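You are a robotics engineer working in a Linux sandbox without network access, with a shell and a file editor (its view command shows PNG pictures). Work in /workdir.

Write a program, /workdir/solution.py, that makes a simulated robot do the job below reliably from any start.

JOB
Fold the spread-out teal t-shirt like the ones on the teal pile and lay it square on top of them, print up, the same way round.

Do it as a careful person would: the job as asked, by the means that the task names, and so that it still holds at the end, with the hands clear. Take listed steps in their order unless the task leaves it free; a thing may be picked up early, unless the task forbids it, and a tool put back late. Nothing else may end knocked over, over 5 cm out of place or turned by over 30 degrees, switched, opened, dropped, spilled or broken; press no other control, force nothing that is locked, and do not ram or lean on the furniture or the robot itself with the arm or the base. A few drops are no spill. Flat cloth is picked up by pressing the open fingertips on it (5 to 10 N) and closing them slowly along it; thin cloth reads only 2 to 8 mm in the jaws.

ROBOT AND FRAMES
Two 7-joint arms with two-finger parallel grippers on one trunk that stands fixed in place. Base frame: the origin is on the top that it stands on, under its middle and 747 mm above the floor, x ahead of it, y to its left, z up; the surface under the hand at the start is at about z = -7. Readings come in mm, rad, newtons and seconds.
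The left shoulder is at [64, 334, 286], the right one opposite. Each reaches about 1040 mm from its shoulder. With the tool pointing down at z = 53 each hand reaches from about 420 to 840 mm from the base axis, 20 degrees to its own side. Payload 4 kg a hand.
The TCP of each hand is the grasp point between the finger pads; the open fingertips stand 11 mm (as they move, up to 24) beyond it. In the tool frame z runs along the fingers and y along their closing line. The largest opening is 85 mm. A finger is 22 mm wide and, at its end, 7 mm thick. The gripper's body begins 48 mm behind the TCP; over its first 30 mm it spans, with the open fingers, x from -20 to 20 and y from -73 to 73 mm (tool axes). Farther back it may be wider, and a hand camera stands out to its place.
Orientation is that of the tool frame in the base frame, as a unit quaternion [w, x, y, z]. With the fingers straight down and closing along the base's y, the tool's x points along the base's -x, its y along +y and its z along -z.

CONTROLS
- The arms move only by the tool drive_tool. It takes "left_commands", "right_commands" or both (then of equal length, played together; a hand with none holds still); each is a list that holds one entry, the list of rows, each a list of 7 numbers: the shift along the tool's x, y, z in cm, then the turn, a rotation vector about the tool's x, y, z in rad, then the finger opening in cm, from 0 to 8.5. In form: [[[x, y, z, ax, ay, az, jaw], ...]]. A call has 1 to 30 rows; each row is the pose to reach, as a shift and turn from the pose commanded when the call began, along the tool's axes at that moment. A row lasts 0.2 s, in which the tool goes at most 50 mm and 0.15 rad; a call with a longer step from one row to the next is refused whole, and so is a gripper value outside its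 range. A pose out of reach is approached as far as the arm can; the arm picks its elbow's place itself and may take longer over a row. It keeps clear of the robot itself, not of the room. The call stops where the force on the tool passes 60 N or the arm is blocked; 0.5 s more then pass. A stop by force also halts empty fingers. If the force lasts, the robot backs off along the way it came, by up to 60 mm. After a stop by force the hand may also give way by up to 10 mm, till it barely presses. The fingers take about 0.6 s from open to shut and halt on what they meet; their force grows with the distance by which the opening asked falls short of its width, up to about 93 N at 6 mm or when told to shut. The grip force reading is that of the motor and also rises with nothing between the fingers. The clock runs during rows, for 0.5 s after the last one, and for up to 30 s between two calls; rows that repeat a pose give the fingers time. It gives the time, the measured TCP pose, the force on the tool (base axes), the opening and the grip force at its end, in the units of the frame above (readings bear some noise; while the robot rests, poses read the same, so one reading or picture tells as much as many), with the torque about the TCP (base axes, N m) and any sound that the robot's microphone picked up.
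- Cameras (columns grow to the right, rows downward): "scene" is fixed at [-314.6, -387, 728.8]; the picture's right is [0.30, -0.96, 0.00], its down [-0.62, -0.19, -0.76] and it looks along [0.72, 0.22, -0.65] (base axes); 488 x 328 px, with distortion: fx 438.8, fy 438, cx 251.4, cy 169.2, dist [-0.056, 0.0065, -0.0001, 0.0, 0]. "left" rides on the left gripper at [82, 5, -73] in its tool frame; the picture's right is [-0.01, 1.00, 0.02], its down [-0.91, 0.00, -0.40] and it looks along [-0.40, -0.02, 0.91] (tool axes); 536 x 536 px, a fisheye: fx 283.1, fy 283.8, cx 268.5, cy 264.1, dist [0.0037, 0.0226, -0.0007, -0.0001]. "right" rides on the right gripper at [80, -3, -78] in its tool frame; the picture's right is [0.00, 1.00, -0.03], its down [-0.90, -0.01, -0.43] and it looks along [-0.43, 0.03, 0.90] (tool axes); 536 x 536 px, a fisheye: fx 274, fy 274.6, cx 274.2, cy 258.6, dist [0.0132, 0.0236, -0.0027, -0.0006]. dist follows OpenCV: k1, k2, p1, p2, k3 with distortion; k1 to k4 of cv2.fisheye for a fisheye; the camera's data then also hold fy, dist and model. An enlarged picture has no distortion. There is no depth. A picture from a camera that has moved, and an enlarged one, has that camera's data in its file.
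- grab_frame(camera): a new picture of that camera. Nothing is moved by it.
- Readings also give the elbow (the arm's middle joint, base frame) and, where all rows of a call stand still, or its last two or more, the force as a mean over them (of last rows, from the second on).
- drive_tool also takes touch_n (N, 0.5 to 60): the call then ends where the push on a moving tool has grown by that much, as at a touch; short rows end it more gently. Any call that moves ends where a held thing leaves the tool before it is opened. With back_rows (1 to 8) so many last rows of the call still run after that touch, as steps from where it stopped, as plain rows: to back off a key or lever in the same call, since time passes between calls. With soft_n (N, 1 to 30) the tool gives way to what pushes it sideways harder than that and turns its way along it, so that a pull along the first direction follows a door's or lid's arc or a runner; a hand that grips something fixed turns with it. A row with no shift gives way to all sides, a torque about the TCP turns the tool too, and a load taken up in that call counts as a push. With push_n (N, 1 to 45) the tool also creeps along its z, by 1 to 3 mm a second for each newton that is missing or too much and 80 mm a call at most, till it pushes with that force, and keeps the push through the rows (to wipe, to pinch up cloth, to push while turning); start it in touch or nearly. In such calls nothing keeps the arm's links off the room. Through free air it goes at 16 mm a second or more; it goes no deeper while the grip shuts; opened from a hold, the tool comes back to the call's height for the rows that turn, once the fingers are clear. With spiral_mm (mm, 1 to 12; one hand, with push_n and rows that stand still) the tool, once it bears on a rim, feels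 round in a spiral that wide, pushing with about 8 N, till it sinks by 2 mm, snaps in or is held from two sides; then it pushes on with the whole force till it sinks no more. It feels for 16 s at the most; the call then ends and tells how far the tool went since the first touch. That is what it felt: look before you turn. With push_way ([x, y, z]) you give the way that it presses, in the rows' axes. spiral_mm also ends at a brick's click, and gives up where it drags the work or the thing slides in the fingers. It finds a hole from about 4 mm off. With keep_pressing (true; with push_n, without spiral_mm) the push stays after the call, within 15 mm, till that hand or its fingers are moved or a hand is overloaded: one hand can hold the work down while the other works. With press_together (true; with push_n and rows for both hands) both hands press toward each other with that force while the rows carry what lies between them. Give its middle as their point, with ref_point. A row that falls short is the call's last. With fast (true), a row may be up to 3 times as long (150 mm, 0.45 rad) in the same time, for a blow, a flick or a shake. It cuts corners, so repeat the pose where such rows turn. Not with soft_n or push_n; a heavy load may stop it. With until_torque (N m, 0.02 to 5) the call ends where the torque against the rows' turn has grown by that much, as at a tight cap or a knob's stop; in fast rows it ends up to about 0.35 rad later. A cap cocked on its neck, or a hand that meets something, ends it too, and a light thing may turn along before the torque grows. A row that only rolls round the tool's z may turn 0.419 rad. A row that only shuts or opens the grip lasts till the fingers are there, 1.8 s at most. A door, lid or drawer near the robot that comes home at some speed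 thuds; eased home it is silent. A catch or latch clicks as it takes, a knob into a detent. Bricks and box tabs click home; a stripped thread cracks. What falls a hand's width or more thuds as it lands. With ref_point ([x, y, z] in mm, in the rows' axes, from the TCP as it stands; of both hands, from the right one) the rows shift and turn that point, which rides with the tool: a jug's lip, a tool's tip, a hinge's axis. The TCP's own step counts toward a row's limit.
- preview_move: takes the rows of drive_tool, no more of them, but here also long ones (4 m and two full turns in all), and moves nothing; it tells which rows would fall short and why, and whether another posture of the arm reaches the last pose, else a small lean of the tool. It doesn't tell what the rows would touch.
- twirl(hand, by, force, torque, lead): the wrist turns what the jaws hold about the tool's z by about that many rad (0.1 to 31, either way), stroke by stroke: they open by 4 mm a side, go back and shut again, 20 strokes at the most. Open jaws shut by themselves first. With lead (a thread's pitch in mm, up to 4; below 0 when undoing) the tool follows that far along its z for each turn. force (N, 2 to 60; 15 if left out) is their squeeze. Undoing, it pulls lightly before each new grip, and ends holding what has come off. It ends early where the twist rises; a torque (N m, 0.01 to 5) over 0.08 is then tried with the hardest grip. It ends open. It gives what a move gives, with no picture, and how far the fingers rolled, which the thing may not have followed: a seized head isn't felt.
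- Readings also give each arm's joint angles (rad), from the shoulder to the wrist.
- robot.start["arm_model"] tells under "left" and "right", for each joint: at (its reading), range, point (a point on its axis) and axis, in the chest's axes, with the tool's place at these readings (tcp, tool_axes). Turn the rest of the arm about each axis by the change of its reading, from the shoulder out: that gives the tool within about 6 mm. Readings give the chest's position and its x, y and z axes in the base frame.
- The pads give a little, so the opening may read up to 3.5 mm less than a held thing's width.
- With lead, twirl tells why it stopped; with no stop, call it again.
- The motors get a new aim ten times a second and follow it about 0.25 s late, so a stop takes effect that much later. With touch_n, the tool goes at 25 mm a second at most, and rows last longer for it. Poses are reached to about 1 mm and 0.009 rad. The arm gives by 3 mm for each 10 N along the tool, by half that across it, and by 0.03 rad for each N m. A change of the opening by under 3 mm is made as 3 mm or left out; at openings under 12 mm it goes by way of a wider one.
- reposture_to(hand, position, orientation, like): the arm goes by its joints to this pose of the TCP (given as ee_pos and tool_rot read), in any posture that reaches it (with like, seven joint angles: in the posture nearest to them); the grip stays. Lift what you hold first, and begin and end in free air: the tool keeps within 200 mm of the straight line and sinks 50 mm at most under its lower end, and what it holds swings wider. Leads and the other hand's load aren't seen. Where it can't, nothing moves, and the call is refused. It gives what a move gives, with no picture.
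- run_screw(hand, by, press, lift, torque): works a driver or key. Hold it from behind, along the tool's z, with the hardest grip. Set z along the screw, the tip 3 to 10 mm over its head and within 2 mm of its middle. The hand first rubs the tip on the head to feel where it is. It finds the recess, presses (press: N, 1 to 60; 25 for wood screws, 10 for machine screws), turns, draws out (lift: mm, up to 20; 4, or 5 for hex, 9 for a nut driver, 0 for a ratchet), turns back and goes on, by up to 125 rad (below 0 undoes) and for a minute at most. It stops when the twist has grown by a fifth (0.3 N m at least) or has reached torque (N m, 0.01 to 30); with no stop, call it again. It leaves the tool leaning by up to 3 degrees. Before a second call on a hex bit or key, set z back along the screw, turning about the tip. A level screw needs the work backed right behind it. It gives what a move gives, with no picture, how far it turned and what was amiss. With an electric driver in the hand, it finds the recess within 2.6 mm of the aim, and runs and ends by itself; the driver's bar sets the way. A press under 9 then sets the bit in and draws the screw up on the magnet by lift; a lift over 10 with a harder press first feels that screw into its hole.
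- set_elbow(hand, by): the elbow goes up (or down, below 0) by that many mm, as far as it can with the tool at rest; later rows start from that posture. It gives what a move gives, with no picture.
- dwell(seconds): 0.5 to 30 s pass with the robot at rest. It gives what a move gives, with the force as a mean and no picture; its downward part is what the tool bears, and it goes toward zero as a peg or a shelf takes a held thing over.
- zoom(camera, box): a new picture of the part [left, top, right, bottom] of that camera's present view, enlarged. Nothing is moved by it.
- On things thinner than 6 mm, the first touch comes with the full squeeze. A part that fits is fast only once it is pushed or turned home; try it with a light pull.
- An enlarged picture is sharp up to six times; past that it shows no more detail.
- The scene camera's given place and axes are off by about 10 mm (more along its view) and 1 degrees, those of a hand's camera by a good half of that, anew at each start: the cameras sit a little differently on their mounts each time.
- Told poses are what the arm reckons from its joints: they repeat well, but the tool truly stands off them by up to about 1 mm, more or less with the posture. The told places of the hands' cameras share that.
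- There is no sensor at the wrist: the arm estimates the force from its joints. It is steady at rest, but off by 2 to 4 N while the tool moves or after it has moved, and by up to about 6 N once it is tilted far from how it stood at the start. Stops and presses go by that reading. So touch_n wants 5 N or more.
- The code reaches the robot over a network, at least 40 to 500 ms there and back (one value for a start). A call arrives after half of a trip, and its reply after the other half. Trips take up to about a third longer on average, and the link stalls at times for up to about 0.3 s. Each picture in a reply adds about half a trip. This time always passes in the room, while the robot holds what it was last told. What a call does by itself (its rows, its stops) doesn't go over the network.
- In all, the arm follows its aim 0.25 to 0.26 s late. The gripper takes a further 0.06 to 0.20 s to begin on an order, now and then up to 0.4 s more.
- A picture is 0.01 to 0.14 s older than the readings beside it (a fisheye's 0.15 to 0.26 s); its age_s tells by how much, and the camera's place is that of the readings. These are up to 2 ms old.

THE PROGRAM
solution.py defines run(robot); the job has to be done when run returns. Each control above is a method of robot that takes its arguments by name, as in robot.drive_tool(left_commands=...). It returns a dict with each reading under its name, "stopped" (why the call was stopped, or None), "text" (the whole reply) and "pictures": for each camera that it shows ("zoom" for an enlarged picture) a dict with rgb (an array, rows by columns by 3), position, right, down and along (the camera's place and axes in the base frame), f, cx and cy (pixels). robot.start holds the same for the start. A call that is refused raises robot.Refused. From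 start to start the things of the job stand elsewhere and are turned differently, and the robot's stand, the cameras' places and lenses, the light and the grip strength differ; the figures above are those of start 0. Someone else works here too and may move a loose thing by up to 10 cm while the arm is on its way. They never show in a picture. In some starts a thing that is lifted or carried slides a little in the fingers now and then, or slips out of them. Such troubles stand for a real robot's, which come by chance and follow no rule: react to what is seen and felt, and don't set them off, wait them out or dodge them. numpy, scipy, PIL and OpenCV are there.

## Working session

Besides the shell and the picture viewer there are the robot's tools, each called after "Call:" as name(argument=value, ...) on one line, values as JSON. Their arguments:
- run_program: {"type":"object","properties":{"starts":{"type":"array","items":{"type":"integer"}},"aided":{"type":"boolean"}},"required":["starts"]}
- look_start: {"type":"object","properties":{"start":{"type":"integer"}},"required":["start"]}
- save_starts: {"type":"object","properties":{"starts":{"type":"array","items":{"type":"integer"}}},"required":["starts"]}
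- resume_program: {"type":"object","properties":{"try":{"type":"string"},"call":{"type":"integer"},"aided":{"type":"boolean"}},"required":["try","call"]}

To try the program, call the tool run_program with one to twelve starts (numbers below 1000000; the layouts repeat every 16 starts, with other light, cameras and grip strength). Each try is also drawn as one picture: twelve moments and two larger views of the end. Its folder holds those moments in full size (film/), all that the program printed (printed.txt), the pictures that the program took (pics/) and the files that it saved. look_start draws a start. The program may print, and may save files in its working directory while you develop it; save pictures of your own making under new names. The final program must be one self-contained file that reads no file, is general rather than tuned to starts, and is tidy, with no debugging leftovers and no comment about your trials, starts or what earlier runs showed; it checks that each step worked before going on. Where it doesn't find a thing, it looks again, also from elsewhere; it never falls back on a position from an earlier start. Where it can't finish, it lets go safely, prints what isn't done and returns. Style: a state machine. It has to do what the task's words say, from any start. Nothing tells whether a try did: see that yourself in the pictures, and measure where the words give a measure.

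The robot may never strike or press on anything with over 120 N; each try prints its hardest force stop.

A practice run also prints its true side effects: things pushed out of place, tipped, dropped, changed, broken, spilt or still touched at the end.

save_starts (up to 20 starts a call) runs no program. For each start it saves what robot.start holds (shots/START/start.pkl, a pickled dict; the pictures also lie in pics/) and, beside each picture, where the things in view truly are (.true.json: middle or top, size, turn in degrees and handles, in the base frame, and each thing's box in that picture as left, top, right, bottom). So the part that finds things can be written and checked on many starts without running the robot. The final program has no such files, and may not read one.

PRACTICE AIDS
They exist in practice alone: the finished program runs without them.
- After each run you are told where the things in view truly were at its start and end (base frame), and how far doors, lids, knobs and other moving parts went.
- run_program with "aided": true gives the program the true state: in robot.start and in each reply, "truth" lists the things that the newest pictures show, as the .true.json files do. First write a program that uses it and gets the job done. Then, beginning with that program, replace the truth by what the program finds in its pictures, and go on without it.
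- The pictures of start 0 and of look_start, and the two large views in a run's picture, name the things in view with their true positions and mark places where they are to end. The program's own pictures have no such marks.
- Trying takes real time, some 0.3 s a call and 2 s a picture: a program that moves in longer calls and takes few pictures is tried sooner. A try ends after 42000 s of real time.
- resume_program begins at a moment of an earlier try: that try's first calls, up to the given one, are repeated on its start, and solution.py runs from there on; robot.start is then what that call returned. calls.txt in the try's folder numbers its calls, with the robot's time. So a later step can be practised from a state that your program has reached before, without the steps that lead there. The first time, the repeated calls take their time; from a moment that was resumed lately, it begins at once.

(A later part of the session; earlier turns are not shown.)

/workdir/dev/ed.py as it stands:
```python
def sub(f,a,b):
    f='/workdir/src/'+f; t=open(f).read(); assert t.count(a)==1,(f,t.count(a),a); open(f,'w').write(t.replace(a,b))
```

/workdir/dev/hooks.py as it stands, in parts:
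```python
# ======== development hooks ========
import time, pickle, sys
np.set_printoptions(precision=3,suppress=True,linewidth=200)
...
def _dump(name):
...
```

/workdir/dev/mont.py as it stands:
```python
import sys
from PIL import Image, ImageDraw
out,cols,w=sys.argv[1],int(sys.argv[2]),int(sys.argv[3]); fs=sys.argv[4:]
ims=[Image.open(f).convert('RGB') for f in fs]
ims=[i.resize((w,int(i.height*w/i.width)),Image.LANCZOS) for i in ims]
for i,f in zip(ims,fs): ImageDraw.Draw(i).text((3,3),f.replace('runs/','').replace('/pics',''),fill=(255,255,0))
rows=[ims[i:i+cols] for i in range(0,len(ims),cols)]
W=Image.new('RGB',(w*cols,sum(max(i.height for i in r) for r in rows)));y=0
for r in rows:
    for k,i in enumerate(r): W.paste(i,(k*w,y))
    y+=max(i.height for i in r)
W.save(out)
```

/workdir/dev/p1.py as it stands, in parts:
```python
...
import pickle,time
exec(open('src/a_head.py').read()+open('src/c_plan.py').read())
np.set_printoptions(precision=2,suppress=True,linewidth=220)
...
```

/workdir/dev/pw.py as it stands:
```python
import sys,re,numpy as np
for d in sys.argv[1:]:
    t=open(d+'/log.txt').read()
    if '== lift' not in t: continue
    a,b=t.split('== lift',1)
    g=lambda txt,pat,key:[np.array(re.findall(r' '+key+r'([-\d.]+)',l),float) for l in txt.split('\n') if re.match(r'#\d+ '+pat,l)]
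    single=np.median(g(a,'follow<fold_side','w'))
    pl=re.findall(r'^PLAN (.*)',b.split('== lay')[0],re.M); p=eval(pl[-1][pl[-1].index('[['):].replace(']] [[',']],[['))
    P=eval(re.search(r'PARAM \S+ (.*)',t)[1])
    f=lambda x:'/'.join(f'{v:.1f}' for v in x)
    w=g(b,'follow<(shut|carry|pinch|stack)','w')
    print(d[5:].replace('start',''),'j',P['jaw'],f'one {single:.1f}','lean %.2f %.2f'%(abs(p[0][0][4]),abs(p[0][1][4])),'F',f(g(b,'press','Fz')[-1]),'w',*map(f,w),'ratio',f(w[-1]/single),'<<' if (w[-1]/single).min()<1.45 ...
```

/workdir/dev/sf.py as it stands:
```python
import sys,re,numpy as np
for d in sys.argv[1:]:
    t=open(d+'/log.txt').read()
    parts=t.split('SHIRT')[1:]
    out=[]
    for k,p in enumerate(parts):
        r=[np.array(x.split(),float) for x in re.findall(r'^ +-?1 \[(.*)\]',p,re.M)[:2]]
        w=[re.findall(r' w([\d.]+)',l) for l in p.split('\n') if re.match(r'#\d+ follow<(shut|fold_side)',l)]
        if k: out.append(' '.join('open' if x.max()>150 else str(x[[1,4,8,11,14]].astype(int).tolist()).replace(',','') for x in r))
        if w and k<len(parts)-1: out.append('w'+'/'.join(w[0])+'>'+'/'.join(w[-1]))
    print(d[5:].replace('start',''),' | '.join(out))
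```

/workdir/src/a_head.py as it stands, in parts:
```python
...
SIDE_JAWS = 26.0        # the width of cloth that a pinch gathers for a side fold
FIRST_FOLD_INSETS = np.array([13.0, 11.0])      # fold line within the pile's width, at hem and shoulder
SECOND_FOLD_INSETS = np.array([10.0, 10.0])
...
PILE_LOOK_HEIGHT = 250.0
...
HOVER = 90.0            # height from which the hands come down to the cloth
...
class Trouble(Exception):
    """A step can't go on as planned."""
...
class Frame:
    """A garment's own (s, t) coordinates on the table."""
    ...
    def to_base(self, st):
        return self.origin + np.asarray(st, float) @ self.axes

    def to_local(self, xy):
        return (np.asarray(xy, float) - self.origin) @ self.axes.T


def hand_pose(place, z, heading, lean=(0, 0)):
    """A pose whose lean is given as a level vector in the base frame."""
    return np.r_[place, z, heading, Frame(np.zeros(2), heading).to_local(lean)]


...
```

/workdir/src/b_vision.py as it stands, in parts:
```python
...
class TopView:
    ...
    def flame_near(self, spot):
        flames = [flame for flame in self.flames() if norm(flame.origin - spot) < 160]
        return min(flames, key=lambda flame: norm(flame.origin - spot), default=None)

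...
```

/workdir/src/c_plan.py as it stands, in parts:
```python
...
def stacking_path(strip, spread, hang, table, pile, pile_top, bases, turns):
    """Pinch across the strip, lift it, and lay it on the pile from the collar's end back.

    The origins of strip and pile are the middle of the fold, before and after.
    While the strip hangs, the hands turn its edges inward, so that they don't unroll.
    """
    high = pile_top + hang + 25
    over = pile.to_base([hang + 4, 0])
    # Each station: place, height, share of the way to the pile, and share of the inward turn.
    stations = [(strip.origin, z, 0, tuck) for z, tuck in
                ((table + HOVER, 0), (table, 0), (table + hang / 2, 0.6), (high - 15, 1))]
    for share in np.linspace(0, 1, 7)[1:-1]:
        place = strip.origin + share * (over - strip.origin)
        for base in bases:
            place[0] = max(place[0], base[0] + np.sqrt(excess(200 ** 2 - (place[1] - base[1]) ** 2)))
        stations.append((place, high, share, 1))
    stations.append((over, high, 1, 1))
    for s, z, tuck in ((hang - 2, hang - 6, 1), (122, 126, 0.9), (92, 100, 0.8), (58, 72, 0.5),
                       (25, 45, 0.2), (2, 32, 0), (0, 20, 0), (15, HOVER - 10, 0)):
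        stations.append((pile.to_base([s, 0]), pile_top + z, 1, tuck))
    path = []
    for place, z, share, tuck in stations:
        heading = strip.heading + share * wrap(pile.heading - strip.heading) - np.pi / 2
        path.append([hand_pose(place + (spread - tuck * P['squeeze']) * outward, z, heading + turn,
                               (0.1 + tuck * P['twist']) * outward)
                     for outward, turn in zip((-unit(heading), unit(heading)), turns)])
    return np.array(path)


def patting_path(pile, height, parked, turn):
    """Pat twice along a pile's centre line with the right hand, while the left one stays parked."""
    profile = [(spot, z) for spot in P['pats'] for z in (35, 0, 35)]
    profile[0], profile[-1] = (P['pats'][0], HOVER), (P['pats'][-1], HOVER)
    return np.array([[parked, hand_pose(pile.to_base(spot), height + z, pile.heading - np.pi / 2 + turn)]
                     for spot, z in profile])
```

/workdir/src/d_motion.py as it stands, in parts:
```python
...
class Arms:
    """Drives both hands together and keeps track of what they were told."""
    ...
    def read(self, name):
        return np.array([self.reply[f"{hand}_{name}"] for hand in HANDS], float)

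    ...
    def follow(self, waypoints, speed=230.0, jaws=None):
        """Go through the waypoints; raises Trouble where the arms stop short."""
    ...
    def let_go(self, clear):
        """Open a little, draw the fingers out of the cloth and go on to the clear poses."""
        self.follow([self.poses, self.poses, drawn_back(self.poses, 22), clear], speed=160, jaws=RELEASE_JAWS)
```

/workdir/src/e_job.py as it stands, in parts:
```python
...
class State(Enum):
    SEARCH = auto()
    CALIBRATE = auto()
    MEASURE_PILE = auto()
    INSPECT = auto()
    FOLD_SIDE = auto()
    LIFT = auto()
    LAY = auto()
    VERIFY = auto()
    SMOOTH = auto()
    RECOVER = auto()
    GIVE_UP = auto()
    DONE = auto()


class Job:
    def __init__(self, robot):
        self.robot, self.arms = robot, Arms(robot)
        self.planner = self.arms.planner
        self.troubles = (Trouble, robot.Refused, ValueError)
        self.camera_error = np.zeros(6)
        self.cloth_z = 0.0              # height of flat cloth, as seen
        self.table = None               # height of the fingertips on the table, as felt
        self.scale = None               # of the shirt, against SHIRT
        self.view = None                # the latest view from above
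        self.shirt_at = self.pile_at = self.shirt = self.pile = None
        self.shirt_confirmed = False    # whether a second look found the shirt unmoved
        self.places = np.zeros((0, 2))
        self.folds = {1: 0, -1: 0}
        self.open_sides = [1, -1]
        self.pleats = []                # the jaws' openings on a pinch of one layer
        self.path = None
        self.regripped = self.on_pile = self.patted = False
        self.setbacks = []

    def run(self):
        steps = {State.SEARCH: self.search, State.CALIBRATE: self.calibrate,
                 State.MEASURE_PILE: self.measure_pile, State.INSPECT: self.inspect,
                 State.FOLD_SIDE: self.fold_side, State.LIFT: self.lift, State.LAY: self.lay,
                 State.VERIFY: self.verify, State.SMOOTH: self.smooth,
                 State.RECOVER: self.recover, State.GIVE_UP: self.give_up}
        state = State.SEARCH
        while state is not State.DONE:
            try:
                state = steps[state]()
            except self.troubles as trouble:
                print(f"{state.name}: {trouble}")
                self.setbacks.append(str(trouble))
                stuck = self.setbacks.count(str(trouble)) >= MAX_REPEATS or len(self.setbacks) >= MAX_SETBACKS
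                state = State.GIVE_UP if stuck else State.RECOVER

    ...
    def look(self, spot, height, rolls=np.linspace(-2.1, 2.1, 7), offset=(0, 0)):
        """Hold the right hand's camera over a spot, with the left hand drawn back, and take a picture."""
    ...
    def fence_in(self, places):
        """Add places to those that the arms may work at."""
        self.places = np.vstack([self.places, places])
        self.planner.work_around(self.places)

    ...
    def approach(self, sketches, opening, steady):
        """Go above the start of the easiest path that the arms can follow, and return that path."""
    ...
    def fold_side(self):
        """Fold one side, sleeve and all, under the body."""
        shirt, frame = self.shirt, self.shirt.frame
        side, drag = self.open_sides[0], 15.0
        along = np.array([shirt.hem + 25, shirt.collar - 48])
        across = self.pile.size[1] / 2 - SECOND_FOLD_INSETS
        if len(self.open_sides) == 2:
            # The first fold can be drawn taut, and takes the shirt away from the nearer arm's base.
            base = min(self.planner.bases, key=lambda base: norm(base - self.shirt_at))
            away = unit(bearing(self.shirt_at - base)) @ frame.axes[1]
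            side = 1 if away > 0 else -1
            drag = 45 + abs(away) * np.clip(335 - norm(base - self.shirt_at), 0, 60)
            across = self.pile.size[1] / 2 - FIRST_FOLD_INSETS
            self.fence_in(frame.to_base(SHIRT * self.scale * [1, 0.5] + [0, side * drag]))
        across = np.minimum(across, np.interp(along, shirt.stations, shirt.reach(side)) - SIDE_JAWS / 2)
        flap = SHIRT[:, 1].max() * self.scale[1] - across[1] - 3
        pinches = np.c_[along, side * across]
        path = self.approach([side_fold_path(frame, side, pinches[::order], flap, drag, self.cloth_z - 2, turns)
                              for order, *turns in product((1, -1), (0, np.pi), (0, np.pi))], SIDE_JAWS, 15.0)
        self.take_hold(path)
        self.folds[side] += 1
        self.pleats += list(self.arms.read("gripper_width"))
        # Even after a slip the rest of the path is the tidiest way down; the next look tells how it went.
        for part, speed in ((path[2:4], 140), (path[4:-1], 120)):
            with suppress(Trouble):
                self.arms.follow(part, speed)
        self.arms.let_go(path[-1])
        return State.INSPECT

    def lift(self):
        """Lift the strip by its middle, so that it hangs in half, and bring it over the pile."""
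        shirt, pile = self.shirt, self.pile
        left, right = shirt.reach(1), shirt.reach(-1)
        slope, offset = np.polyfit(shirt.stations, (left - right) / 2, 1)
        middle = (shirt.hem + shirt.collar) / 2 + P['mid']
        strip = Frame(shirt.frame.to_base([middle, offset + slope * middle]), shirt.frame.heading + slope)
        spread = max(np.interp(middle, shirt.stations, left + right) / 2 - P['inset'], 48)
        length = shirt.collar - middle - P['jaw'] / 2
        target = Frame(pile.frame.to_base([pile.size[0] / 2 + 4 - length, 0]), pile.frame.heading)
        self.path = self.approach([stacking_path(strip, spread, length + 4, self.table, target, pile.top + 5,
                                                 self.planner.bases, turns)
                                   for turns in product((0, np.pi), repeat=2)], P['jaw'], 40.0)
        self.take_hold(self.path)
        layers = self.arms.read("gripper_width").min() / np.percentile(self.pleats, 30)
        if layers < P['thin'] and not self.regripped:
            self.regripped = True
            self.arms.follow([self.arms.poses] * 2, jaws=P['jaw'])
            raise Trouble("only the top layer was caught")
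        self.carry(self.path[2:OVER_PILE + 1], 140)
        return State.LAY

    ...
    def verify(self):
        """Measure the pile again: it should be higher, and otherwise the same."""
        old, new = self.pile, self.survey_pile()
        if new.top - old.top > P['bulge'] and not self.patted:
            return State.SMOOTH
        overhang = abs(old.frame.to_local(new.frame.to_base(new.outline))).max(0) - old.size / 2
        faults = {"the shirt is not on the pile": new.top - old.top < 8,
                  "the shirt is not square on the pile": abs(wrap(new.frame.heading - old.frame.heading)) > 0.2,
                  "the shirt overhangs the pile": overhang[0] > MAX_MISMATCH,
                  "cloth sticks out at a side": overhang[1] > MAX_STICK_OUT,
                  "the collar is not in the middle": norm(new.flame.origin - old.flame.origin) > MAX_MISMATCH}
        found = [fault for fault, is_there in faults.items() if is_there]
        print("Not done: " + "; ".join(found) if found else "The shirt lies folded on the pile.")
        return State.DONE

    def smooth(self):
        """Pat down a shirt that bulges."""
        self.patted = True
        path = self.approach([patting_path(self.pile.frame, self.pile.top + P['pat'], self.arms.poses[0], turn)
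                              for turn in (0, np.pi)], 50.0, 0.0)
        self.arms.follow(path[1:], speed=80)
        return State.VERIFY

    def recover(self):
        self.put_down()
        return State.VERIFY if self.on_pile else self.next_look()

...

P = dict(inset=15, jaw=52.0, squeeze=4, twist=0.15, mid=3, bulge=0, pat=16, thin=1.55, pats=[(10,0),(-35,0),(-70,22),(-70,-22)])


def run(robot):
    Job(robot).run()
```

View /workdir/pics/m.png

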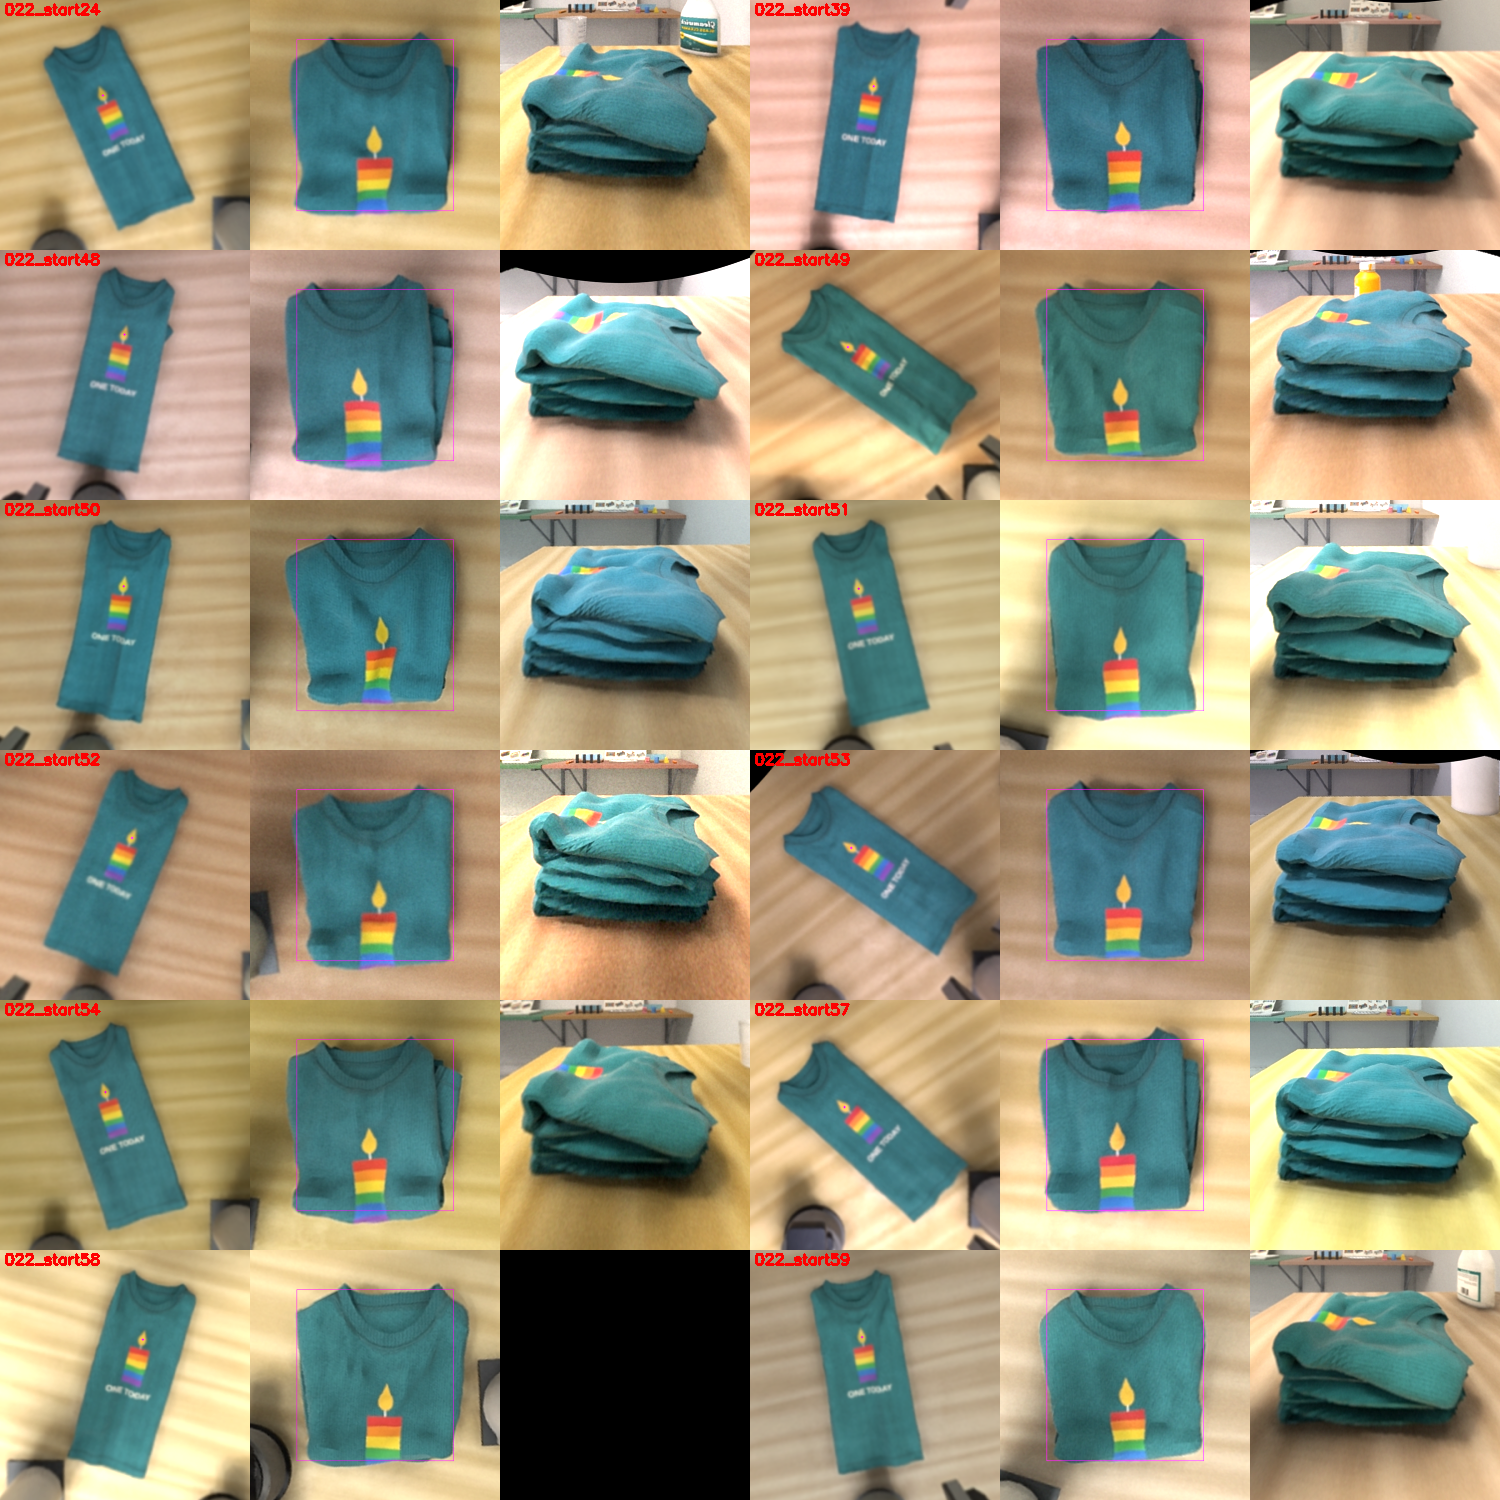

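```bash
cd /workdir && python3 - <<'E'
import sys; sys.path.insert(0,'dev')
from ed import sub
sub('a_head.py','''FIRST_FOLD_INSETS''','''STACK_JAWS = 54.0       # and for the last fold, where it has to reach the layer below
STACK_INSET = 15.0      # that pinch's distance from the strip's edge
TWO_LAYERS = 1.55       # a pinch of two layers is at least this many times as thick as one of one
PAT_HEIGHT = 16.0       # of the fingertips over the pile, patting the shirt on it
PAT_SPOTS = ((10, 0), (-35, 0), (-70, 22), (-70, -22))
FIRST_FOLD_INSETS''')
sub('c_plan.py','''        path.append([hand_pose(place + (spread - tuck * P['squeeze']) * outward, z, heading + turn,
                               (0.1 + tuck * P['twist']) * outward)
''','''        path.append([hand_pose(place + (spread - 4 * tuck) * outward, z, heading + turn, (0.1 + 0.15 * tuck) * outward)
''')
sub('c_plan.py','''    """Pat twice along a pile's centre line with the right hand, while the left one stays parked."""
    profile = [(spot, z) for spot in P['pats'] for z in (35, 0, 35)]
    profile[0], profile[-1] = (P['pats'][0], HOVER), (P['pats'][-1], HOVER)
''','''    """Pat a pile's middle and its fold with the right hand, while the left one stays parked."""
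    profile = [(spot, z) for spot in PAT_SPOTS for z in (35, 0, 35)]
    profile[0], profile[-1] = (PAT_SPOTS[0], HOVER), (PAT_SPOTS[-1], HOVER)
''')
sub('e_job.py',"+ P['mid']","+ 3")
sub('e_job.py',"P['inset']","STACK_INSET")
sub('e_job.py',"P['jaw'] / 2","STACK_JAWS / 2")
sub('e_job.py',"P['jaw'], 40.0","STACK_JAWS, 40.0")
sub('e_job.py',"jaws=P['jaw']","jaws=STACK_JAWS")
sub('e_job.py',"P['thin']","TWO_LAYERS")
sub('e_job.py','''        if new.top - old.top > P['bulge'] and not self.patted:
            return State.SMOOTH
''','')
t=open('src/e_job.py').read()
a=t.index('    def smooth(self)'); b=t.index('    def recover(self)'); t=t[:a]+t[b:]
t=t.replace('''        self.arms.let_go(path[-1])
        return State.VERIFY
''','''        self.arms.let_go(path[-1])
        return State.SMOOTH

    def smooth(self):
        """See that the shirt has stayed on the pile, and pat it flat."""
        if not self.look(self.pile_at, PILE_LOOK_HEIGHT).flame_near(self.pile_at):
            raise Trouble("no print shows on the pile")
        path = self.approach([patting_path(self.pile.frame, self.pile.top + PAT_HEIGHT, self.arms.poses[0], turn)
                              for turn in (0, np.pi)], STACK_JAWS, 0.0)
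        self.arms.follow(path[1:], speed=80)
        return State.VERIFY
''')
a=t.index('P = dict('); b=t.index('def run(robot)'); t=t[:a]+t[b:]
t=t.replace('self.regripped = self.on_pile = self.patted = False','self.regripped = self.on_pile = False')
t=t.replace('''    VERIFY = auto()
    SMOOTH = auto()
''','''    SMOOTH = auto()
    VERIFY = auto()
''').replace('State.VERIFY: self.verify, State.SMOOTH: self.smooth,','State.SMOOTH: self.smooth, State.VERIFY: self.verify,')
open('src/e_job.py','w').write(t)
E
grep -n "P\['" src/*.py; sed -i 's/^import time, pickle, sys/import time, pickle, sys\nP={"jaw":54}/' dev/hooks.py
cat > dev/faults.py <<'E'
EXP={0:dict(shirt=(0,[40,30],0)),1:dict(shirt=(2,[10,28],.15)),13:dict(shirt=(1,[70,-55],0)),
     2:dict(pile=([60,-40],.2)),3:dict(pile=([80,-50],0)),12:dict(pile=([-70,50],-.2)),
     5:dict(slip=('fold_side',0,'left')),6:dict(slip=('fold_side',1,'right')),7:dict(miss=1),
     8:dict(slip=('lift',2,'both')),9:dict(slip=('lift',2,'left')),11:dict(thin=1)}
_job=[None]
_insp=Job.inspect
def _i(self):
    global TWO_LAYERS
    _job[0]=self; r=_insp(self)
    if P.get('thin'): TWO_LAYERS=9
    if P.get('shirt') and sum(self.folds.values())==P['shirt'][0]:
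        _,d,a=P.pop('shirt'); s=self.shirt; old=Frame(s.patch.middle,0); new=Frame(s.patch.middle+d,a)
        mv=lambda p:new.to_base(old.to_local(p))
        s.patch.outline=mv(s.patch.outline); s.frame=Frame(mv(s.frame.origin),s.frame.heading+a); self.shirt_at=s.patch.middle
    return r
Job.inspect=_i
_lift=Job.lift
def _l(self):
    if P.get('pile'):
        d,a=P.pop('pile'); self.pile.frame=Frame(self.pile.frame.origin+d,self.pile.frame.heading+a); self.pile_at=self.pile.frame.origin; self.fence_in(self.pile.surroundings)
    return _lift(self)
Job.lift=_l
_fol=Arms.follow
def _f(self,wp,*a,**k):
    s=P.get('slip')
    if s and _st[0]==s[0] and not self.jaws.any() and 'jaws' not in k and sum(_job[0].folds.values())-(s[0]=='fold_side')==s[1]:
        P.pop('slip'); _fol(self,wp[:1],*a,**k)
        _fol(self,[self.poses]*3,jaws=[20*(s[2]!='right'),20*(s[2]!='left')]); _fol(self,[self.poses]*2,jaws=0.0)
        return _fol(self,wp[1:],*a,**k)
    return _fol(self,wp,*a,**k)
Arms.follow=_f
_shut=Arms.shut
def _sh(self):
    if P.pop('miss',0):
        p=self.poses.copy(); p[0,2]+=14; self.follow([p])
    _shut(self)
Arms.shut=_sh
Job.verify=_verify; _dump('verify')
E
sh dev/mk.sh dev/faults.py
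```

```text
(no output)
```

Call:
run_program(starts=[0,1,13,2,3,12,5,6,7,8,9,11], aided=true)

```text
start 0: the program ran to its end; ended at 207 s after 89 calls; force stops 0; side effects: none; picture: runs/023_start0/film.png
truly, at the start (base frame, mm): teal t-shirt middle [250.0, -95.0, -4.0], its own corners (two of the hem, then the upper outer ends) [[103.0, 78.0, -5.0], [42.0, -184.0, -2.0], [288.0, -318.0, -4.0], [383.0, 89.0, -4.0]], the middle of its top edge [407.0, -131.0, -5.0], 100% lying open; folded teal t-shirt middle [221.0, -523.0, 23.0], turned -83.0 degrees; folded teal t-shirt middle [219.0, -533.0, 3.0], turned -85.0 degrees
truly, at the end (base frame, mm): teal t-shirt middle [215.0, -523.0, 46.0], its own corners (two of the hem, then the upper outer ends) [[289.0, -468.0, 38.0], [298.0, -560.0, 43.0], [236.0, -475.0, 49.0], [275.0, -524.0, 44.0]], the middle of its top edge [300.0, -517.0, 38.0], 28% lying open; folded teal t-shirt middle [221.0, -523.0, 23.0], turned -83.0 degrees; folded teal t-shirt middle [219.0, -533.0, 3.0], turned -85.0 degrees
FOLD_SIDE: the shirt has moved
The shirt lies folded on the pile.

start 1: the program ran to its end; ended at 199 s after 79 calls; force stops 0; side effects: none; picture: runs/023_start1/film.png
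truly, at the start (base frame, mm): teal t-shirt middle [274.0, -96.0, -5.0], its own corners (two of the hem, then the upper outer ends) [[58.0, -164.0, -6.0], [276.0, -322.0, -3.0], [495.0, -148.0, -5.0], [157.0, 98.0, -5.0]], the middle of its top edge [369.0, 34.0, -6.0], 100% lying open; folded teal t-shirt middle [384.0, -491.0, 22.0], turned -58.0 degrees; pigment bottle middle [497.0, -756.0, 44.0], turned -65.0 degrees; folded teal t-shirt middle [386.0, -501.0, 2.0], turned -61.0 degrees
truly, at the end (base frame, mm): teal t-shirt middle [381.0, -507.0, 46.0], its own corners (two of the hem, then the upper outer ends) [[443.0, -417.0, 40.0], [502.0, -463.0, 46.0], [380.0, -467.0, 46.0], [386.0, -546.0, 46.0]], the middle of its top edge [443.0, -490.0, 54.0], 28% lying open; folded teal t-shirt middle [384.0, -491.0, 22.0], turned -58.0 degrees; folded teal t-shirt middle [386.0, -501.0, 2.0], turned -61.0 degrees; pigment bottle middle [497.0, -756.0, 44.0], turned -65.0 degrees
Not done: the shirt is not square on the pile; the shirt overhangs the pile; cloth sticks out at a side; the collar is not in the middle

start 13: the program ran to its end; ended at 218 s after 94 calls; force stops 0; side effects: none; picture: runs/023_start13/film.png
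truly, at the start (base frame, mm): teal t-shirt middle [296.0, -75.0, -5.0], its own corners (two of the hem, then the upper outer ends) [[91.0, 21.0, -5.0], [144.0, -243.0, -3.0], [423.0, -263.0, -4.0], [341.0, 147.0, -4.0]], the middle of its top edge [454.0, -44.0, -5.0], 100% lying open; spray bottle middle [606.0, -508.0, 128.0], turned 168.0 degrees; folded teal t-shirt middle [241.0, -472.0, 23.0], turned -84.0 degrees; folded teal t-shirt middle [239.0, -481.0, 3.0], turned -87.0 degrees
truly, at the end (base frame, mm): teal t-shirt middle [231.0, -474.0, 46.0], its own corners (two of the hem, then the upper outer ends) [[305.0, -443.0, 42.0], [306.0, -515.0, 39.0], [246.0, -431.0, 47.0], [254.0, -536.0, 49.0]], the middle of its top edge [321.0, -467.0, 35.0], 26% lying open; folded teal t-shirt middle [241.0, -472.0, 23.0], turned -84.0 degrees; folded teal t-shirt middle [239.0, -481.0, 3.0], turned -87.0 degrees; spray bottle middle [606.0, -508.0, 128.0], turned 168.0 degrees
FOLD_SIDE: the shirt has moved
The shirt lies folded on the pile.

start 2: the program ran to its end; ended at 170 s after 78 calls; force stops 0; side effects: none; picture: runs/023_start2/film.png
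truly, at the start (base frame, mm): teal t-shirt middle [253.0, -138.0, 2.0], its own corners (two of the hem, then the upper outer ends) [[100.0, 29.0, 2.0], [48.0, -235.0, 4.0], [298.0, -360.0, 2.0], [379.0, 50.0, 2.0]], the middle of its top edge [411.0, -170.0, 1.0], 100% lying open; folded teal t-shirt middle [204.0, -535.0, 30.0], turned -84.0 degrees; folded teal t-shirt middle [202.0, -545.0, 9.0], turned -86.0 degrees; large beaker middle [286.0, 265.0, 48.0], turned -61.0 degrees
truly, at the end (base frame, mm): teal t-shirt middle [193.0, -536.0, 53.0], its own corners (two of the hem, then the upper outer ends) [[267.0, -510.0, 45.0], [267.0, -567.0, 53.0], [232.0, -512.0, 58.0], [234.0, -540.0, 47.0]], the middle of its top edge [278.0, -517.0, 43.0], 29% lying open; folded teal t-shirt middle [204.0, -535.0, 30.0], turned -84.0 degrees; folded teal t-shirt middle [202.0, -545.0, 9.0], turned -86.0 degrees; large beaker middle [286.0, 265.0, 48.0], turned -61.0 degrees
The shirt lies folded on the pile.

start 3: the program ran to its end; ended at 506 s after 228 calls; force stops 0; side effects: none; picture: runs/023_start3/film.png
truly, at the start (base frame, mm): teal t-shirt middle [274.0, -64.0, -4.0], its own corners (two of the hem, then the upper outer ends) [[68.0, 30.0, -5.0], [125.0, -233.0, -2.0], [404.0, -249.0, -4.0], [316.0, 159.0, -4.0]], the middle of its top edge [431.0, -30.0, -5.0], 100% lying open; kitchen roll middle [569.0, -601.0, 108.0], turned -107.0 degrees; folded teal t-shirt middle [264.0, -435.0, 23.0], turned -79.0 degrees; folded teal t-shirt middle [263.0, -445.0, 3.0], turned -81.0 degrees
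truly, at the end (base frame, mm): teal t-shirt middle [269.0, -32.0, 2.0], its own corners (two of the hem, then the upper outer ends) [[93.0, -61.0, -5.0], [95.0, -91.0, -5.0], [342.0, 23.0, -2.0], [343.0, -52.0, -6.0]], the middle of its top edge [421.0, 5.0, -5.0], 49% lying open; folded teal t-shirt middle [264.0, -435.0, 23.0], turned -79.0 degrees; folded teal t-shirt middle [263.0, -445.0, 3.0], turned -81.0 degrees
LIFT: the arms can't reach this fold
LIFT: the arms can't reach this fold
LIFT: the arms can't reach this fold
LIFT: the arms can't reach this fold
Not done: the shirt is not laid on the pile (the arms can't reach this fold).

start 12: the program ran to its end; ended at 177 s after 82 calls; force stops 0; side effects: none; picture: runs/023_start12/film.png
truly, at the start (base frame, mm): teal t-shirt middle [276.0, -145.0, -4.0], its own corners (two of the hem, then the upper outer ends) [[64.0, -224.0, -4.0], [289.0, -371.0, -2.0], [499.0, -187.0, -3.0], [149.0, 42.0, -3.0]], the middle of its top edge [364.0, -11.0, -4.0], 100% lying open; folded teal t-shirt middle [414.0, -492.0, 24.0], turned -55.0 degrees; folded teal t-shirt middle [417.0, -501.0, 4.0], turned -57.0 degrees; spray bottle middle [728.0, -321.0, 129.0], turned 85.0 degrees
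truly, at the end (base frame, mm): teal t-shirt middle [403.0, -495.0, 48.0], its own corners (two of the hem, then the upper outer ends) [[439.0, -405.0, 42.0], [486.0, -493.0, 42.0], [433.0, -461.0, 39.0], [455.0, -495.0, 55.0]], the middle of its top edge [469.0, -438.0, 37.0], 28% lying open; folded teal t-shirt middle [414.0, -492.0, 24.0], turned -55.0 degrees; folded teal t-shirt middle [417.0, -501.0, 4.0], turned -57.0 degrees; spray bottle middle [728.0, -321.0, 129.0], turned 85.0 degrees
The shirt lies folded on the pile.

start 5: the program ran to its end; ended at 246 s after 116 calls; force stops 0; side effects: none; picture: runs/023_start5/film.png
truly, at the start (base frame, mm): teal t-shirt middle [245.0, -82.0, 2.0], its own corners (two of the hem, then the upper outer ends) [[30.0, -153.0, 1.0], [251.0, -308.0, 4.0], [466.0, -130.0, 3.0], [124.0, 110.0, 3.0]], the middle of its top edge [337.0, 50.0, 1.0], 100% lying open; folded teal t-shirt middle [417.0, -434.0, 30.0], turned -49.0 degrees; folded teal t-shirt middle [420.0, -443.0, 9.0], turned -51.0 degrees; spray bottle middle [696.0, -287.0, 134.0], turned 105.0 degrees; kitchen roll middle [758.0, -464.0, 114.0], turned 115.0 degrees
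truly, at the end (base frame, mm): teal t-shirt middle [413.0, -441.0, 54.0], its own corners (two of the hem, then the upper outer ends) [[439.0, -388.0, 61.0], [501.0, -441.0, 49.0], [429.0, -406.0, 50.0], [454.0, -445.0, 47.0]], the middle of its top edge [473.0, -381.0, 43.0], 28% lying open; folded teal t-shirt middle [417.0, -434.0, 30.0], turned -49.0 degrees; folded teal t-shirt middle [420.0, -443.0, 9.0], turned -51.0 degrees; spray bottle middle [696.0, -287.0, 134.0], turned 105.0 degrees; kitchen roll middle [758.0, -464.0, 114.0], turned 115.0 degrees
The shirt lies folded on the pile.

start 6: the program ran to its end; ended at 131 s after 58 calls; force stops 0; side effects: none; picture: runs/023_start6/film.png
truly, at the start (base frame, mm): teal t-shirt middle [274.0, -159.0, 0.0], its own corners (two of the hem, then the upper outer ends) [[60.0, -85.0, 0.0], [141.0, -342.0, 2.0], [421.0, -331.0, 1.0], [295.0, 67.0, 1.0]], the middle of its top edge [428.0, -110.0, 0.0], 100% lying open; spray bottle middle [591.0, -521.0, 133.0], turned -153.0 degrees; large beaker middle [518.0, -667.0, 47.0], turned 110.0 degrees; folded teal t-shirt middle [225.0, -512.0, 28.0], turned -83.0 degrees; folded teal t-shirt middle [223.0, -522.0, 8.0], turned -86.0 degrees
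truly, at the end (base frame, mm): teal t-shirt middle [208.0, -108.0, 9.0], its own corners (two of the hem, then the upper outer ends) [[58.0, -163.0, 0.0], [85.0, -218.0, 1.0], [276.0, -180.0, 0.0], [268.0, -107.0, -1.0]], the middle of its top edge [352.0, -74.0, 0.0], 46% lying open
  return _methods._mean(a, axis=axis, dtype=dtype,
  ret = ret.dtype.type(ret / rcount)
FAILED TypeError("unsupported operand type(s) for -: 'NoneType' and 'NoneType'")

start 7: the program ran to its end; ended at 209 s after 95 calls; force stops 0; side effects: none; picture: runs/023_start7/film.png
truly, at the start (base frame, mm): teal t-shirt middle [282.0, -148.0, -3.0], its own corners (two of the hem, then the upper outer ends) [[122.0, 12.0, -3.0], [82.0, -255.0, -1.0], [338.0, -368.0, -2.0], [399.0, 46.0, -2.0]], the middle of its top edge [441.0, -172.0, -3.0], 100% lying open; folded teal t-shirt middle [203.0, -534.0, 25.0], turned -84.0 degrees; folded teal t-shirt middle [201.0, -543.0, 5.0], turned -87.0 degrees; large beaker middle [148.0, -831.0, 44.0], turned 11.0 degrees
truly, at the end (base frame, mm): teal t-shirt middle [201.0, -537.0, 49.0], its own corners (two of the hem, then the upper outer ends) [[255.0, -485.0, 42.0], [273.0, -612.0, 44.0], [235.0, -494.0, 51.0], [229.0, -541.0, 40.0]], the middle of its top edge [296.0, -530.0, 34.0], 31% lying open; folded teal t-shirt middle [203.0, -534.0, 25.0], turned -84.0 degrees; folded teal t-shirt middle [201.0, -543.0, 5.0], turned -87.0 degrees; large beaker middle [148.0, -831.0, 44.0], turned 11.0 degrees
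FOLD_SIDE: the cloth was not caught
Not done: cloth sticks out at a side

start 8: the program ran to its end; ended at 317 s after 153 calls; force stops 0; side effects: none; picture: runs/023_start8/film.png
truly, at the start (base frame, mm): teal t-shirt middle [273.0, -147.0, 2.0], its own corners (two of the hem, then the upper outer ends) [[51.0, -101.0, 2.0], [164.0, -345.0, 4.0], [440.0, -300.0, 3.0], [265.0, 80.0, 3.0]], the middle of its top edge [419.0, -80.0, 1.0], 100% lying open; folded teal t-shirt middle [276.0, -506.0, 30.0], turned -75.0 degrees; spray bottle middle [531.0, -727.0, 135.0], turned -129.0 degrees; folded teal t-shirt middle [275.0, -515.0, 10.0], turned -78.0 degrees
truly, at the end (base frame, mm): teal t-shirt middle [244.0, -105.0, 18.0], its own corners (two of the hem, then the upper outer ends) [[127.0, -128.0, 1.0], [150.0, -185.0, 1.0], [264.0, -46.0, 5.0], [285.0, -129.0, 1.0]], the middle of its top edge [350.0, -58.0, 1.0], 38% lying open
LIFT: the cloth slipped out of the fingers
INSPECT: the shirt is not in view
SEARCH: the shirt was not found
SEARCH: the shirt was not found
SEARCH: the shirt was not found
SEARCH: the shirt was not found
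Not done: the shirt is not laid on the pile (the shirt was not found).

start 9: the program ran to its end; ended at 225 s after 84 calls; force stops 0; side effects: none; picture: runs/023_start9/film.png
truly, at the start (base frame, mm): teal t-shirt middle [230.0, -115.0, -6.0], its own corners (two of the hem, then the upper outer ends) [[8.0, -158.0, -6.0], [206.0, -340.0, -4.0], [443.0, -191.0, -5.0], [135.0, 91.0, -5.0]], the middle of its top edge [339.0, 4.0, -6.0], 100% lying open; folded teal t-shirt middle [335.0, -471.0, 22.0], turned -54.0 degrees; folded teal t-shirt middle [337.0, -480.0, 2.0], turned -57.0 degrees; kitchen roll middle [652.0, -316.0, 107.0], turned 41.0 degrees
truly, at the end (base frame, mm): teal t-shirt middle [330.0, -473.0, 47.0], its own corners (two of the hem, then the upper outer ends) [[371.0, -410.0, 45.0], [408.0, -450.0, 38.0], [338.0, -443.0, 52.0], [338.0, -445.0, 49.0]], the middle of its top edge [406.0, -429.0, 38.0], 27% lying open; folded teal t-shirt middle [335.0, -471.0, 22.0], turned -54.0 degrees; folded teal t-shirt middle [337.0, -480.0, 2.0], turned -57.0 degrees; kitchen roll middle [652.0, -316.0, 107.0], turned 41.0 degrees
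The shirt lies folded on the pile.

start 11: the program ran to its end; ended at 207 s after 94 calls; force stops 0; side effects: none; picture: runs/023_start11/film.png
truly, at the start (base frame, mm): teal t-shirt middle [279.0, -6.0, 2.0], its own corners (two of the hem, then the upper outer ends) [[79.0, 100.0, 2.0], [120.0, -166.0, 4.0], [398.0, -199.0, 3.0], [334.0, 214.0, 3.0]], the middle of its top edge [439.0, 19.0, 2.0], 100% lying open; folded teal t-shirt middle [266.0, -409.0, 30.0], turned -75.0 degrees; folded teal t-shirt middle [266.0, -418.0, 10.0], turned -77.0 degrees; spray bottle middle [567.0, -590.0, 135.0], turned 94.0 degrees
truly, at the end (base frame, mm): teal t-shirt middle [261.0, -410.0, 52.0], its own corners (two of the hem, then the upper outer ends) [[330.0, -355.0, 47.0], [350.0, -418.0, 45.0], [272.0, -354.0, 60.0], [295.0, -420.0, 52.0]], the middle of its top edge [343.0, -392.0, 45.0], 27% lying open; folded teal t-shirt middle [266.0, -409.0, 30.0], turned -75.0 degrees; folded teal t-shirt middle [266.0, -418.0, 10.0], turned -77.0 degrees; spray bottle middle [567.0, -590.0, 135.0], turned 94.0 degrees
LIFT: only the top layer was caught
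The shirt lies folded on the pile.
```

```bash
cd /workdir && grep -A30 Traceback runs/023_start6/log.txt | grep -v '\^\^' | cut -c1-170 | tail -14; grep -E "^(PLAN|PREVIEW)" runs/023_start3/log.txt | sed -n 5,24p | cut -c1-230; sed -n '/== lift/,/== lay/p' runs/023_start9/log.txt | grep '^#' | cut -c1-70; python3 dev/sf.py runs/023_start{5,7,6};  python3 dev/pw.py runs/023_start{7,0,12}; python3 dev/mont.py pics/m.png 4 370 $(ls runs/023_start1/tv*_lift.png | tail -1) $(ls runs/023_start6/tv*_inspect.png | tail -1) $(ls runs/023_start8/tv*_inspect.png | tail -1) $(ls runs/023_start5/tv*_inspect.png | tail -4|head -2) $(ls runs/023_start7/tv*_inspect.png | tail -1) $(ls runs/023_start7/tv*_lay.png | head -1) $(ls runs/023_start7/tv*_verify.png | tail -1)
```

```text
  File "solution.py", line 1025, in fold_side
    path = self.approach([side_fold_path(frame, side, pinches[::order], flap, drag, self.cloth_z - 2, turns)
                          for order, *turns in product((1, -1), (0, np.pi), (0, np.pi))], SIDE_JAWS, 15.0)
  File "solution.py", line 886, in approach
    for path in self.planner.plans(sketches, steady):
  File "solution.py", line 1205, in _p
    for path in _pl(self,*a):
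  File "solution.py", line 553, in plans
    if all(abs(entry[0] - other[0]).max() > 0.2 or entry[1] < other[1] - 3 for other in queue):
  File "solution.py", line 553, in <genexpr>
    if all(abs(entry[0] - other[0]).max() > 0.2 or entry[1] < other[1] - 3 for other in queue):
               ~~~~~~~~~^~~~~~~~~~
TypeError: unsupported operand type(s) for -: 'NoneType' and 'NoneType'

PLAN 1.5 2 [[252.14, 17.59, -5.46, -1.35, -0.25, 0.0], [275.27, -84.12, -5.46, -1.35, 0.19, 0.0]] [[-0.26, 0.0], [0.2, 0.0]]
PREVIEW left hand would fall short: row 9 (row 9: the arm would meet the other arm; short by 49.0 mm and 0.035 rad; another posture of the arm reaches the last pose)
PLAN 1.6 1 [[252.14, 17.59, -5.46, -1.35, -0.3, 0.0], [275.27, -84.12, -5.46, -1.35, 0.15, 0.0]] [[-0.29, 0.18], [0.14, 0.0]]
PREVIEW left hand would fall short: row 9, 14 (row 9: the arm would meet the other arm; short by 19.0 mm and 0.017 rad; no clear posture reaches the last pose from here; it does with the tool turned by [-0.14, -0.209, 0.087] rad a
PLAN 1.7 2 [[252.14, 17.59, -5.46, -1.35, -0.26, 0.0], [275.27, -84.12, -5.46, -1.35, 0.19, 0.0]] [[-0.24, -0.02], [0.18, -0.24]]
PREVIEW left hand would fall short: row 9 (row 9: the arm would meet the other arm; short by 31.0 mm and 0.017 rad; another posture of the arm reaches the last pose)
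PLAN 1.8 1 [[252.14, 17.59, -5.46, -1.35, -0.31, 0.0], [275.27, -84.12, -5.46, -1.35, 0.13, 0.0]] [[-0.32, 0.22], [0.13, 0.14]]
PREVIEW left hand would fall short: row 9, 15 (row 9: the arm would meet the other arm; short by 35.0 mm and 0.017 rad; no clear posture reaches the last pose from here; it does with the tool turned by [-0.262, -0.419, 0.175] rad 
PLAN 1.9 0 [[252.14, 17.59, -5.46, -1.35, -0.32, 0.0], [275.27, -84.12, -5.46, -1.35, 0.19, 0.0]] [[-0.3, 0.19], [0.18, -0.01]]
PREVIEW left hand would fall short: row 9, 14, 15 (row 9: the arm would meet the other arm; short by 31.0 mm and 0.017 rad; no clear posture reaches the last pose from here; it does with the tool turned by [-0.262, -0.419, 0.192] 
PLAN 2.0 2 [[252.14, 17.59, -5.46, -1.35, -0.25, 0.0], [275.27, -84.12, -5.46, -1.35, 0.19, 0.0]] [[-0.25, 0.0], [0.19, 0.16]]
PREVIEW left hand would fall short: row 9 (row 9: the arm would meet the other arm; short by 60.0 mm and 0.052 rad; another posture of the arm reaches the last pose)
PLAN 2.1 0 [[252.14, 17.59, -5.46, -1.35, -0.27, 0.0], [275.27, -84.12, -5.46, -1.35, 0.22, 0.0]] [[-0.28, 0.02], [0.23, -0.0]]
PREVIEW left hand would fall short: row 9 (row 9: the arm would meet the other arm; short by 50.0 mm and 0.017 rad; no clear posture reaches the last pose from here; it does with the tool turned by [-0.14, -0.209, 0.052] rad about
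PLAN 2.2 0 [[252.14, 17.59, -5.46, -1.35, -0.33, 0.0], [275.27, -84.12, -5.46, -1.35, 0.18, 0.0]] [[-0.33, 0.23], [0.18, 0.14]]
PREVIEW left hand would fall short: row 9, 14, 15 (row 9: the arm would meet the other arm; short by 19.0 mm and 0.0 rad; no clear posture reaches the last pose from here; it does with the tool turned by [-0.262, -0.419, 0.192] ra
PLAN 2.3 0 [[252.14, 17.59, -5.46, -1.35, -0.28, 0.0], [275.27, -84.12, -5.46, -1.35, 0.22, 0.0]] [[-0.26, 0.03], [0.21, -0.23]]
PREVIEW left hand would fall short: row 9 (row 9: the arm would meet the other arm; short by 46.0 mm and 0.017 rad; no clear posture reaches the last pose from here; it does with the tool turned by [-0.14, -0.209, 0.052] rad about
PLAN 2.4 2 [[252.14, 17.59, -5.46, 1.79, 0.32, 0.0], [275.27, -84.12, -5.46, 1.79, -0.12, 0.0]] [[0.33, -0.56], [-0.11, -0.05]]
PREVIEW left hand would fall short: row 9 (row 9: the arm would meet the other arm; short by 21.0 mm and 0.0 rad; no clear posture reaches the last pose from here; it does with the tool turned by [-0.227, -0.052, 0.122] rad about 
#57 follow<_f t145.9 r397 [204,42,230] Fz-1.7 w53.6 g0.1 q[1.3,0.1,0.1
#58 follow<_f t150.6 r400 [156,-58,104] Fz-1.0 w54.0 g0.1 q[1.3,0.4,-0
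#60 follow<_f t152.7 r404 [153,-56,26] Fz-0.7 w54.0 g0.2 q[1.4,0.6,0.0
#61 press<take_hold t155.0 r425 [155,-57,17] Fz5.4 w54.0 g1.0 q[1.5,0.
#62 press<take_hold t157.4 r454 [155,-57,17] Fz4.4 w54.0 g1.0 q[1.5,0.
#64 follow<_f t164.4 r582 [155,-59,20] Fz11.5 w6.3 g35.6 q[1.5,0.6,0.1
#65 follow<_f t165.9 r612 [155,-58,89] Fz-1.2 w6.3 g34.5 q[1.5,0.5,0.1
#66 follow<_f t167.7 r638 [155,-58,89] Fz-0.8 w20.4 g0.0 q[1.5,0.5,0.1
#67 follow<_f t173.9 r725 [155,-58,89] Fz-0.9 w5.9 g28.6 q[1.5,0.5,0.1
#68 follow<_f t179.5 r798 [376,-372,225] Fz-1.9 w5.2 g56.3 q[1.3,1.1,-
023_5 open [29 127 67 86 64] | [124 106 86 80 73] [89 89 82 107 66] | [74 78 73 70 69] open | [75 75 73 70 68] [74 79 78 79 78]
023_7 open open | [78 74 71 71 69] open | [94 89 85 84 81] [65 67 69 71 68]
023_6 [65 67 65 63 66] open | [0 0 0 0 0] open
numpy/_core/fromnumeric.py:3860: RuntimeWarning: Mean of empty slice.
  return _methods._mean(a, axis=axis, dtype=dtype,
numpy/_core/_methods.py:144: RuntimeWarning: invalid value encountered in scalar divide
  ret = ret.dtype.type(ret / rcount)
Traceback (most recent call last):
  File "/workdir/dev/pw.py", line 12, in <module>
    print(d[5:].replace('start',''),'j',P['jaw'],f'one {single:.1f}','lean %.2f %.2f'%(abs(p[0][0][4]),abs(p[0][1][4])),'F',f(g(b,'press','Fz')[-1]),'w',*map(f,w),'ratio',f(w[-1]/single),'<<' if (w[-1]/single).min()<1.45 else '')
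                                                                                                                                                                             ~^^^^
IndexError: list index out of range
```

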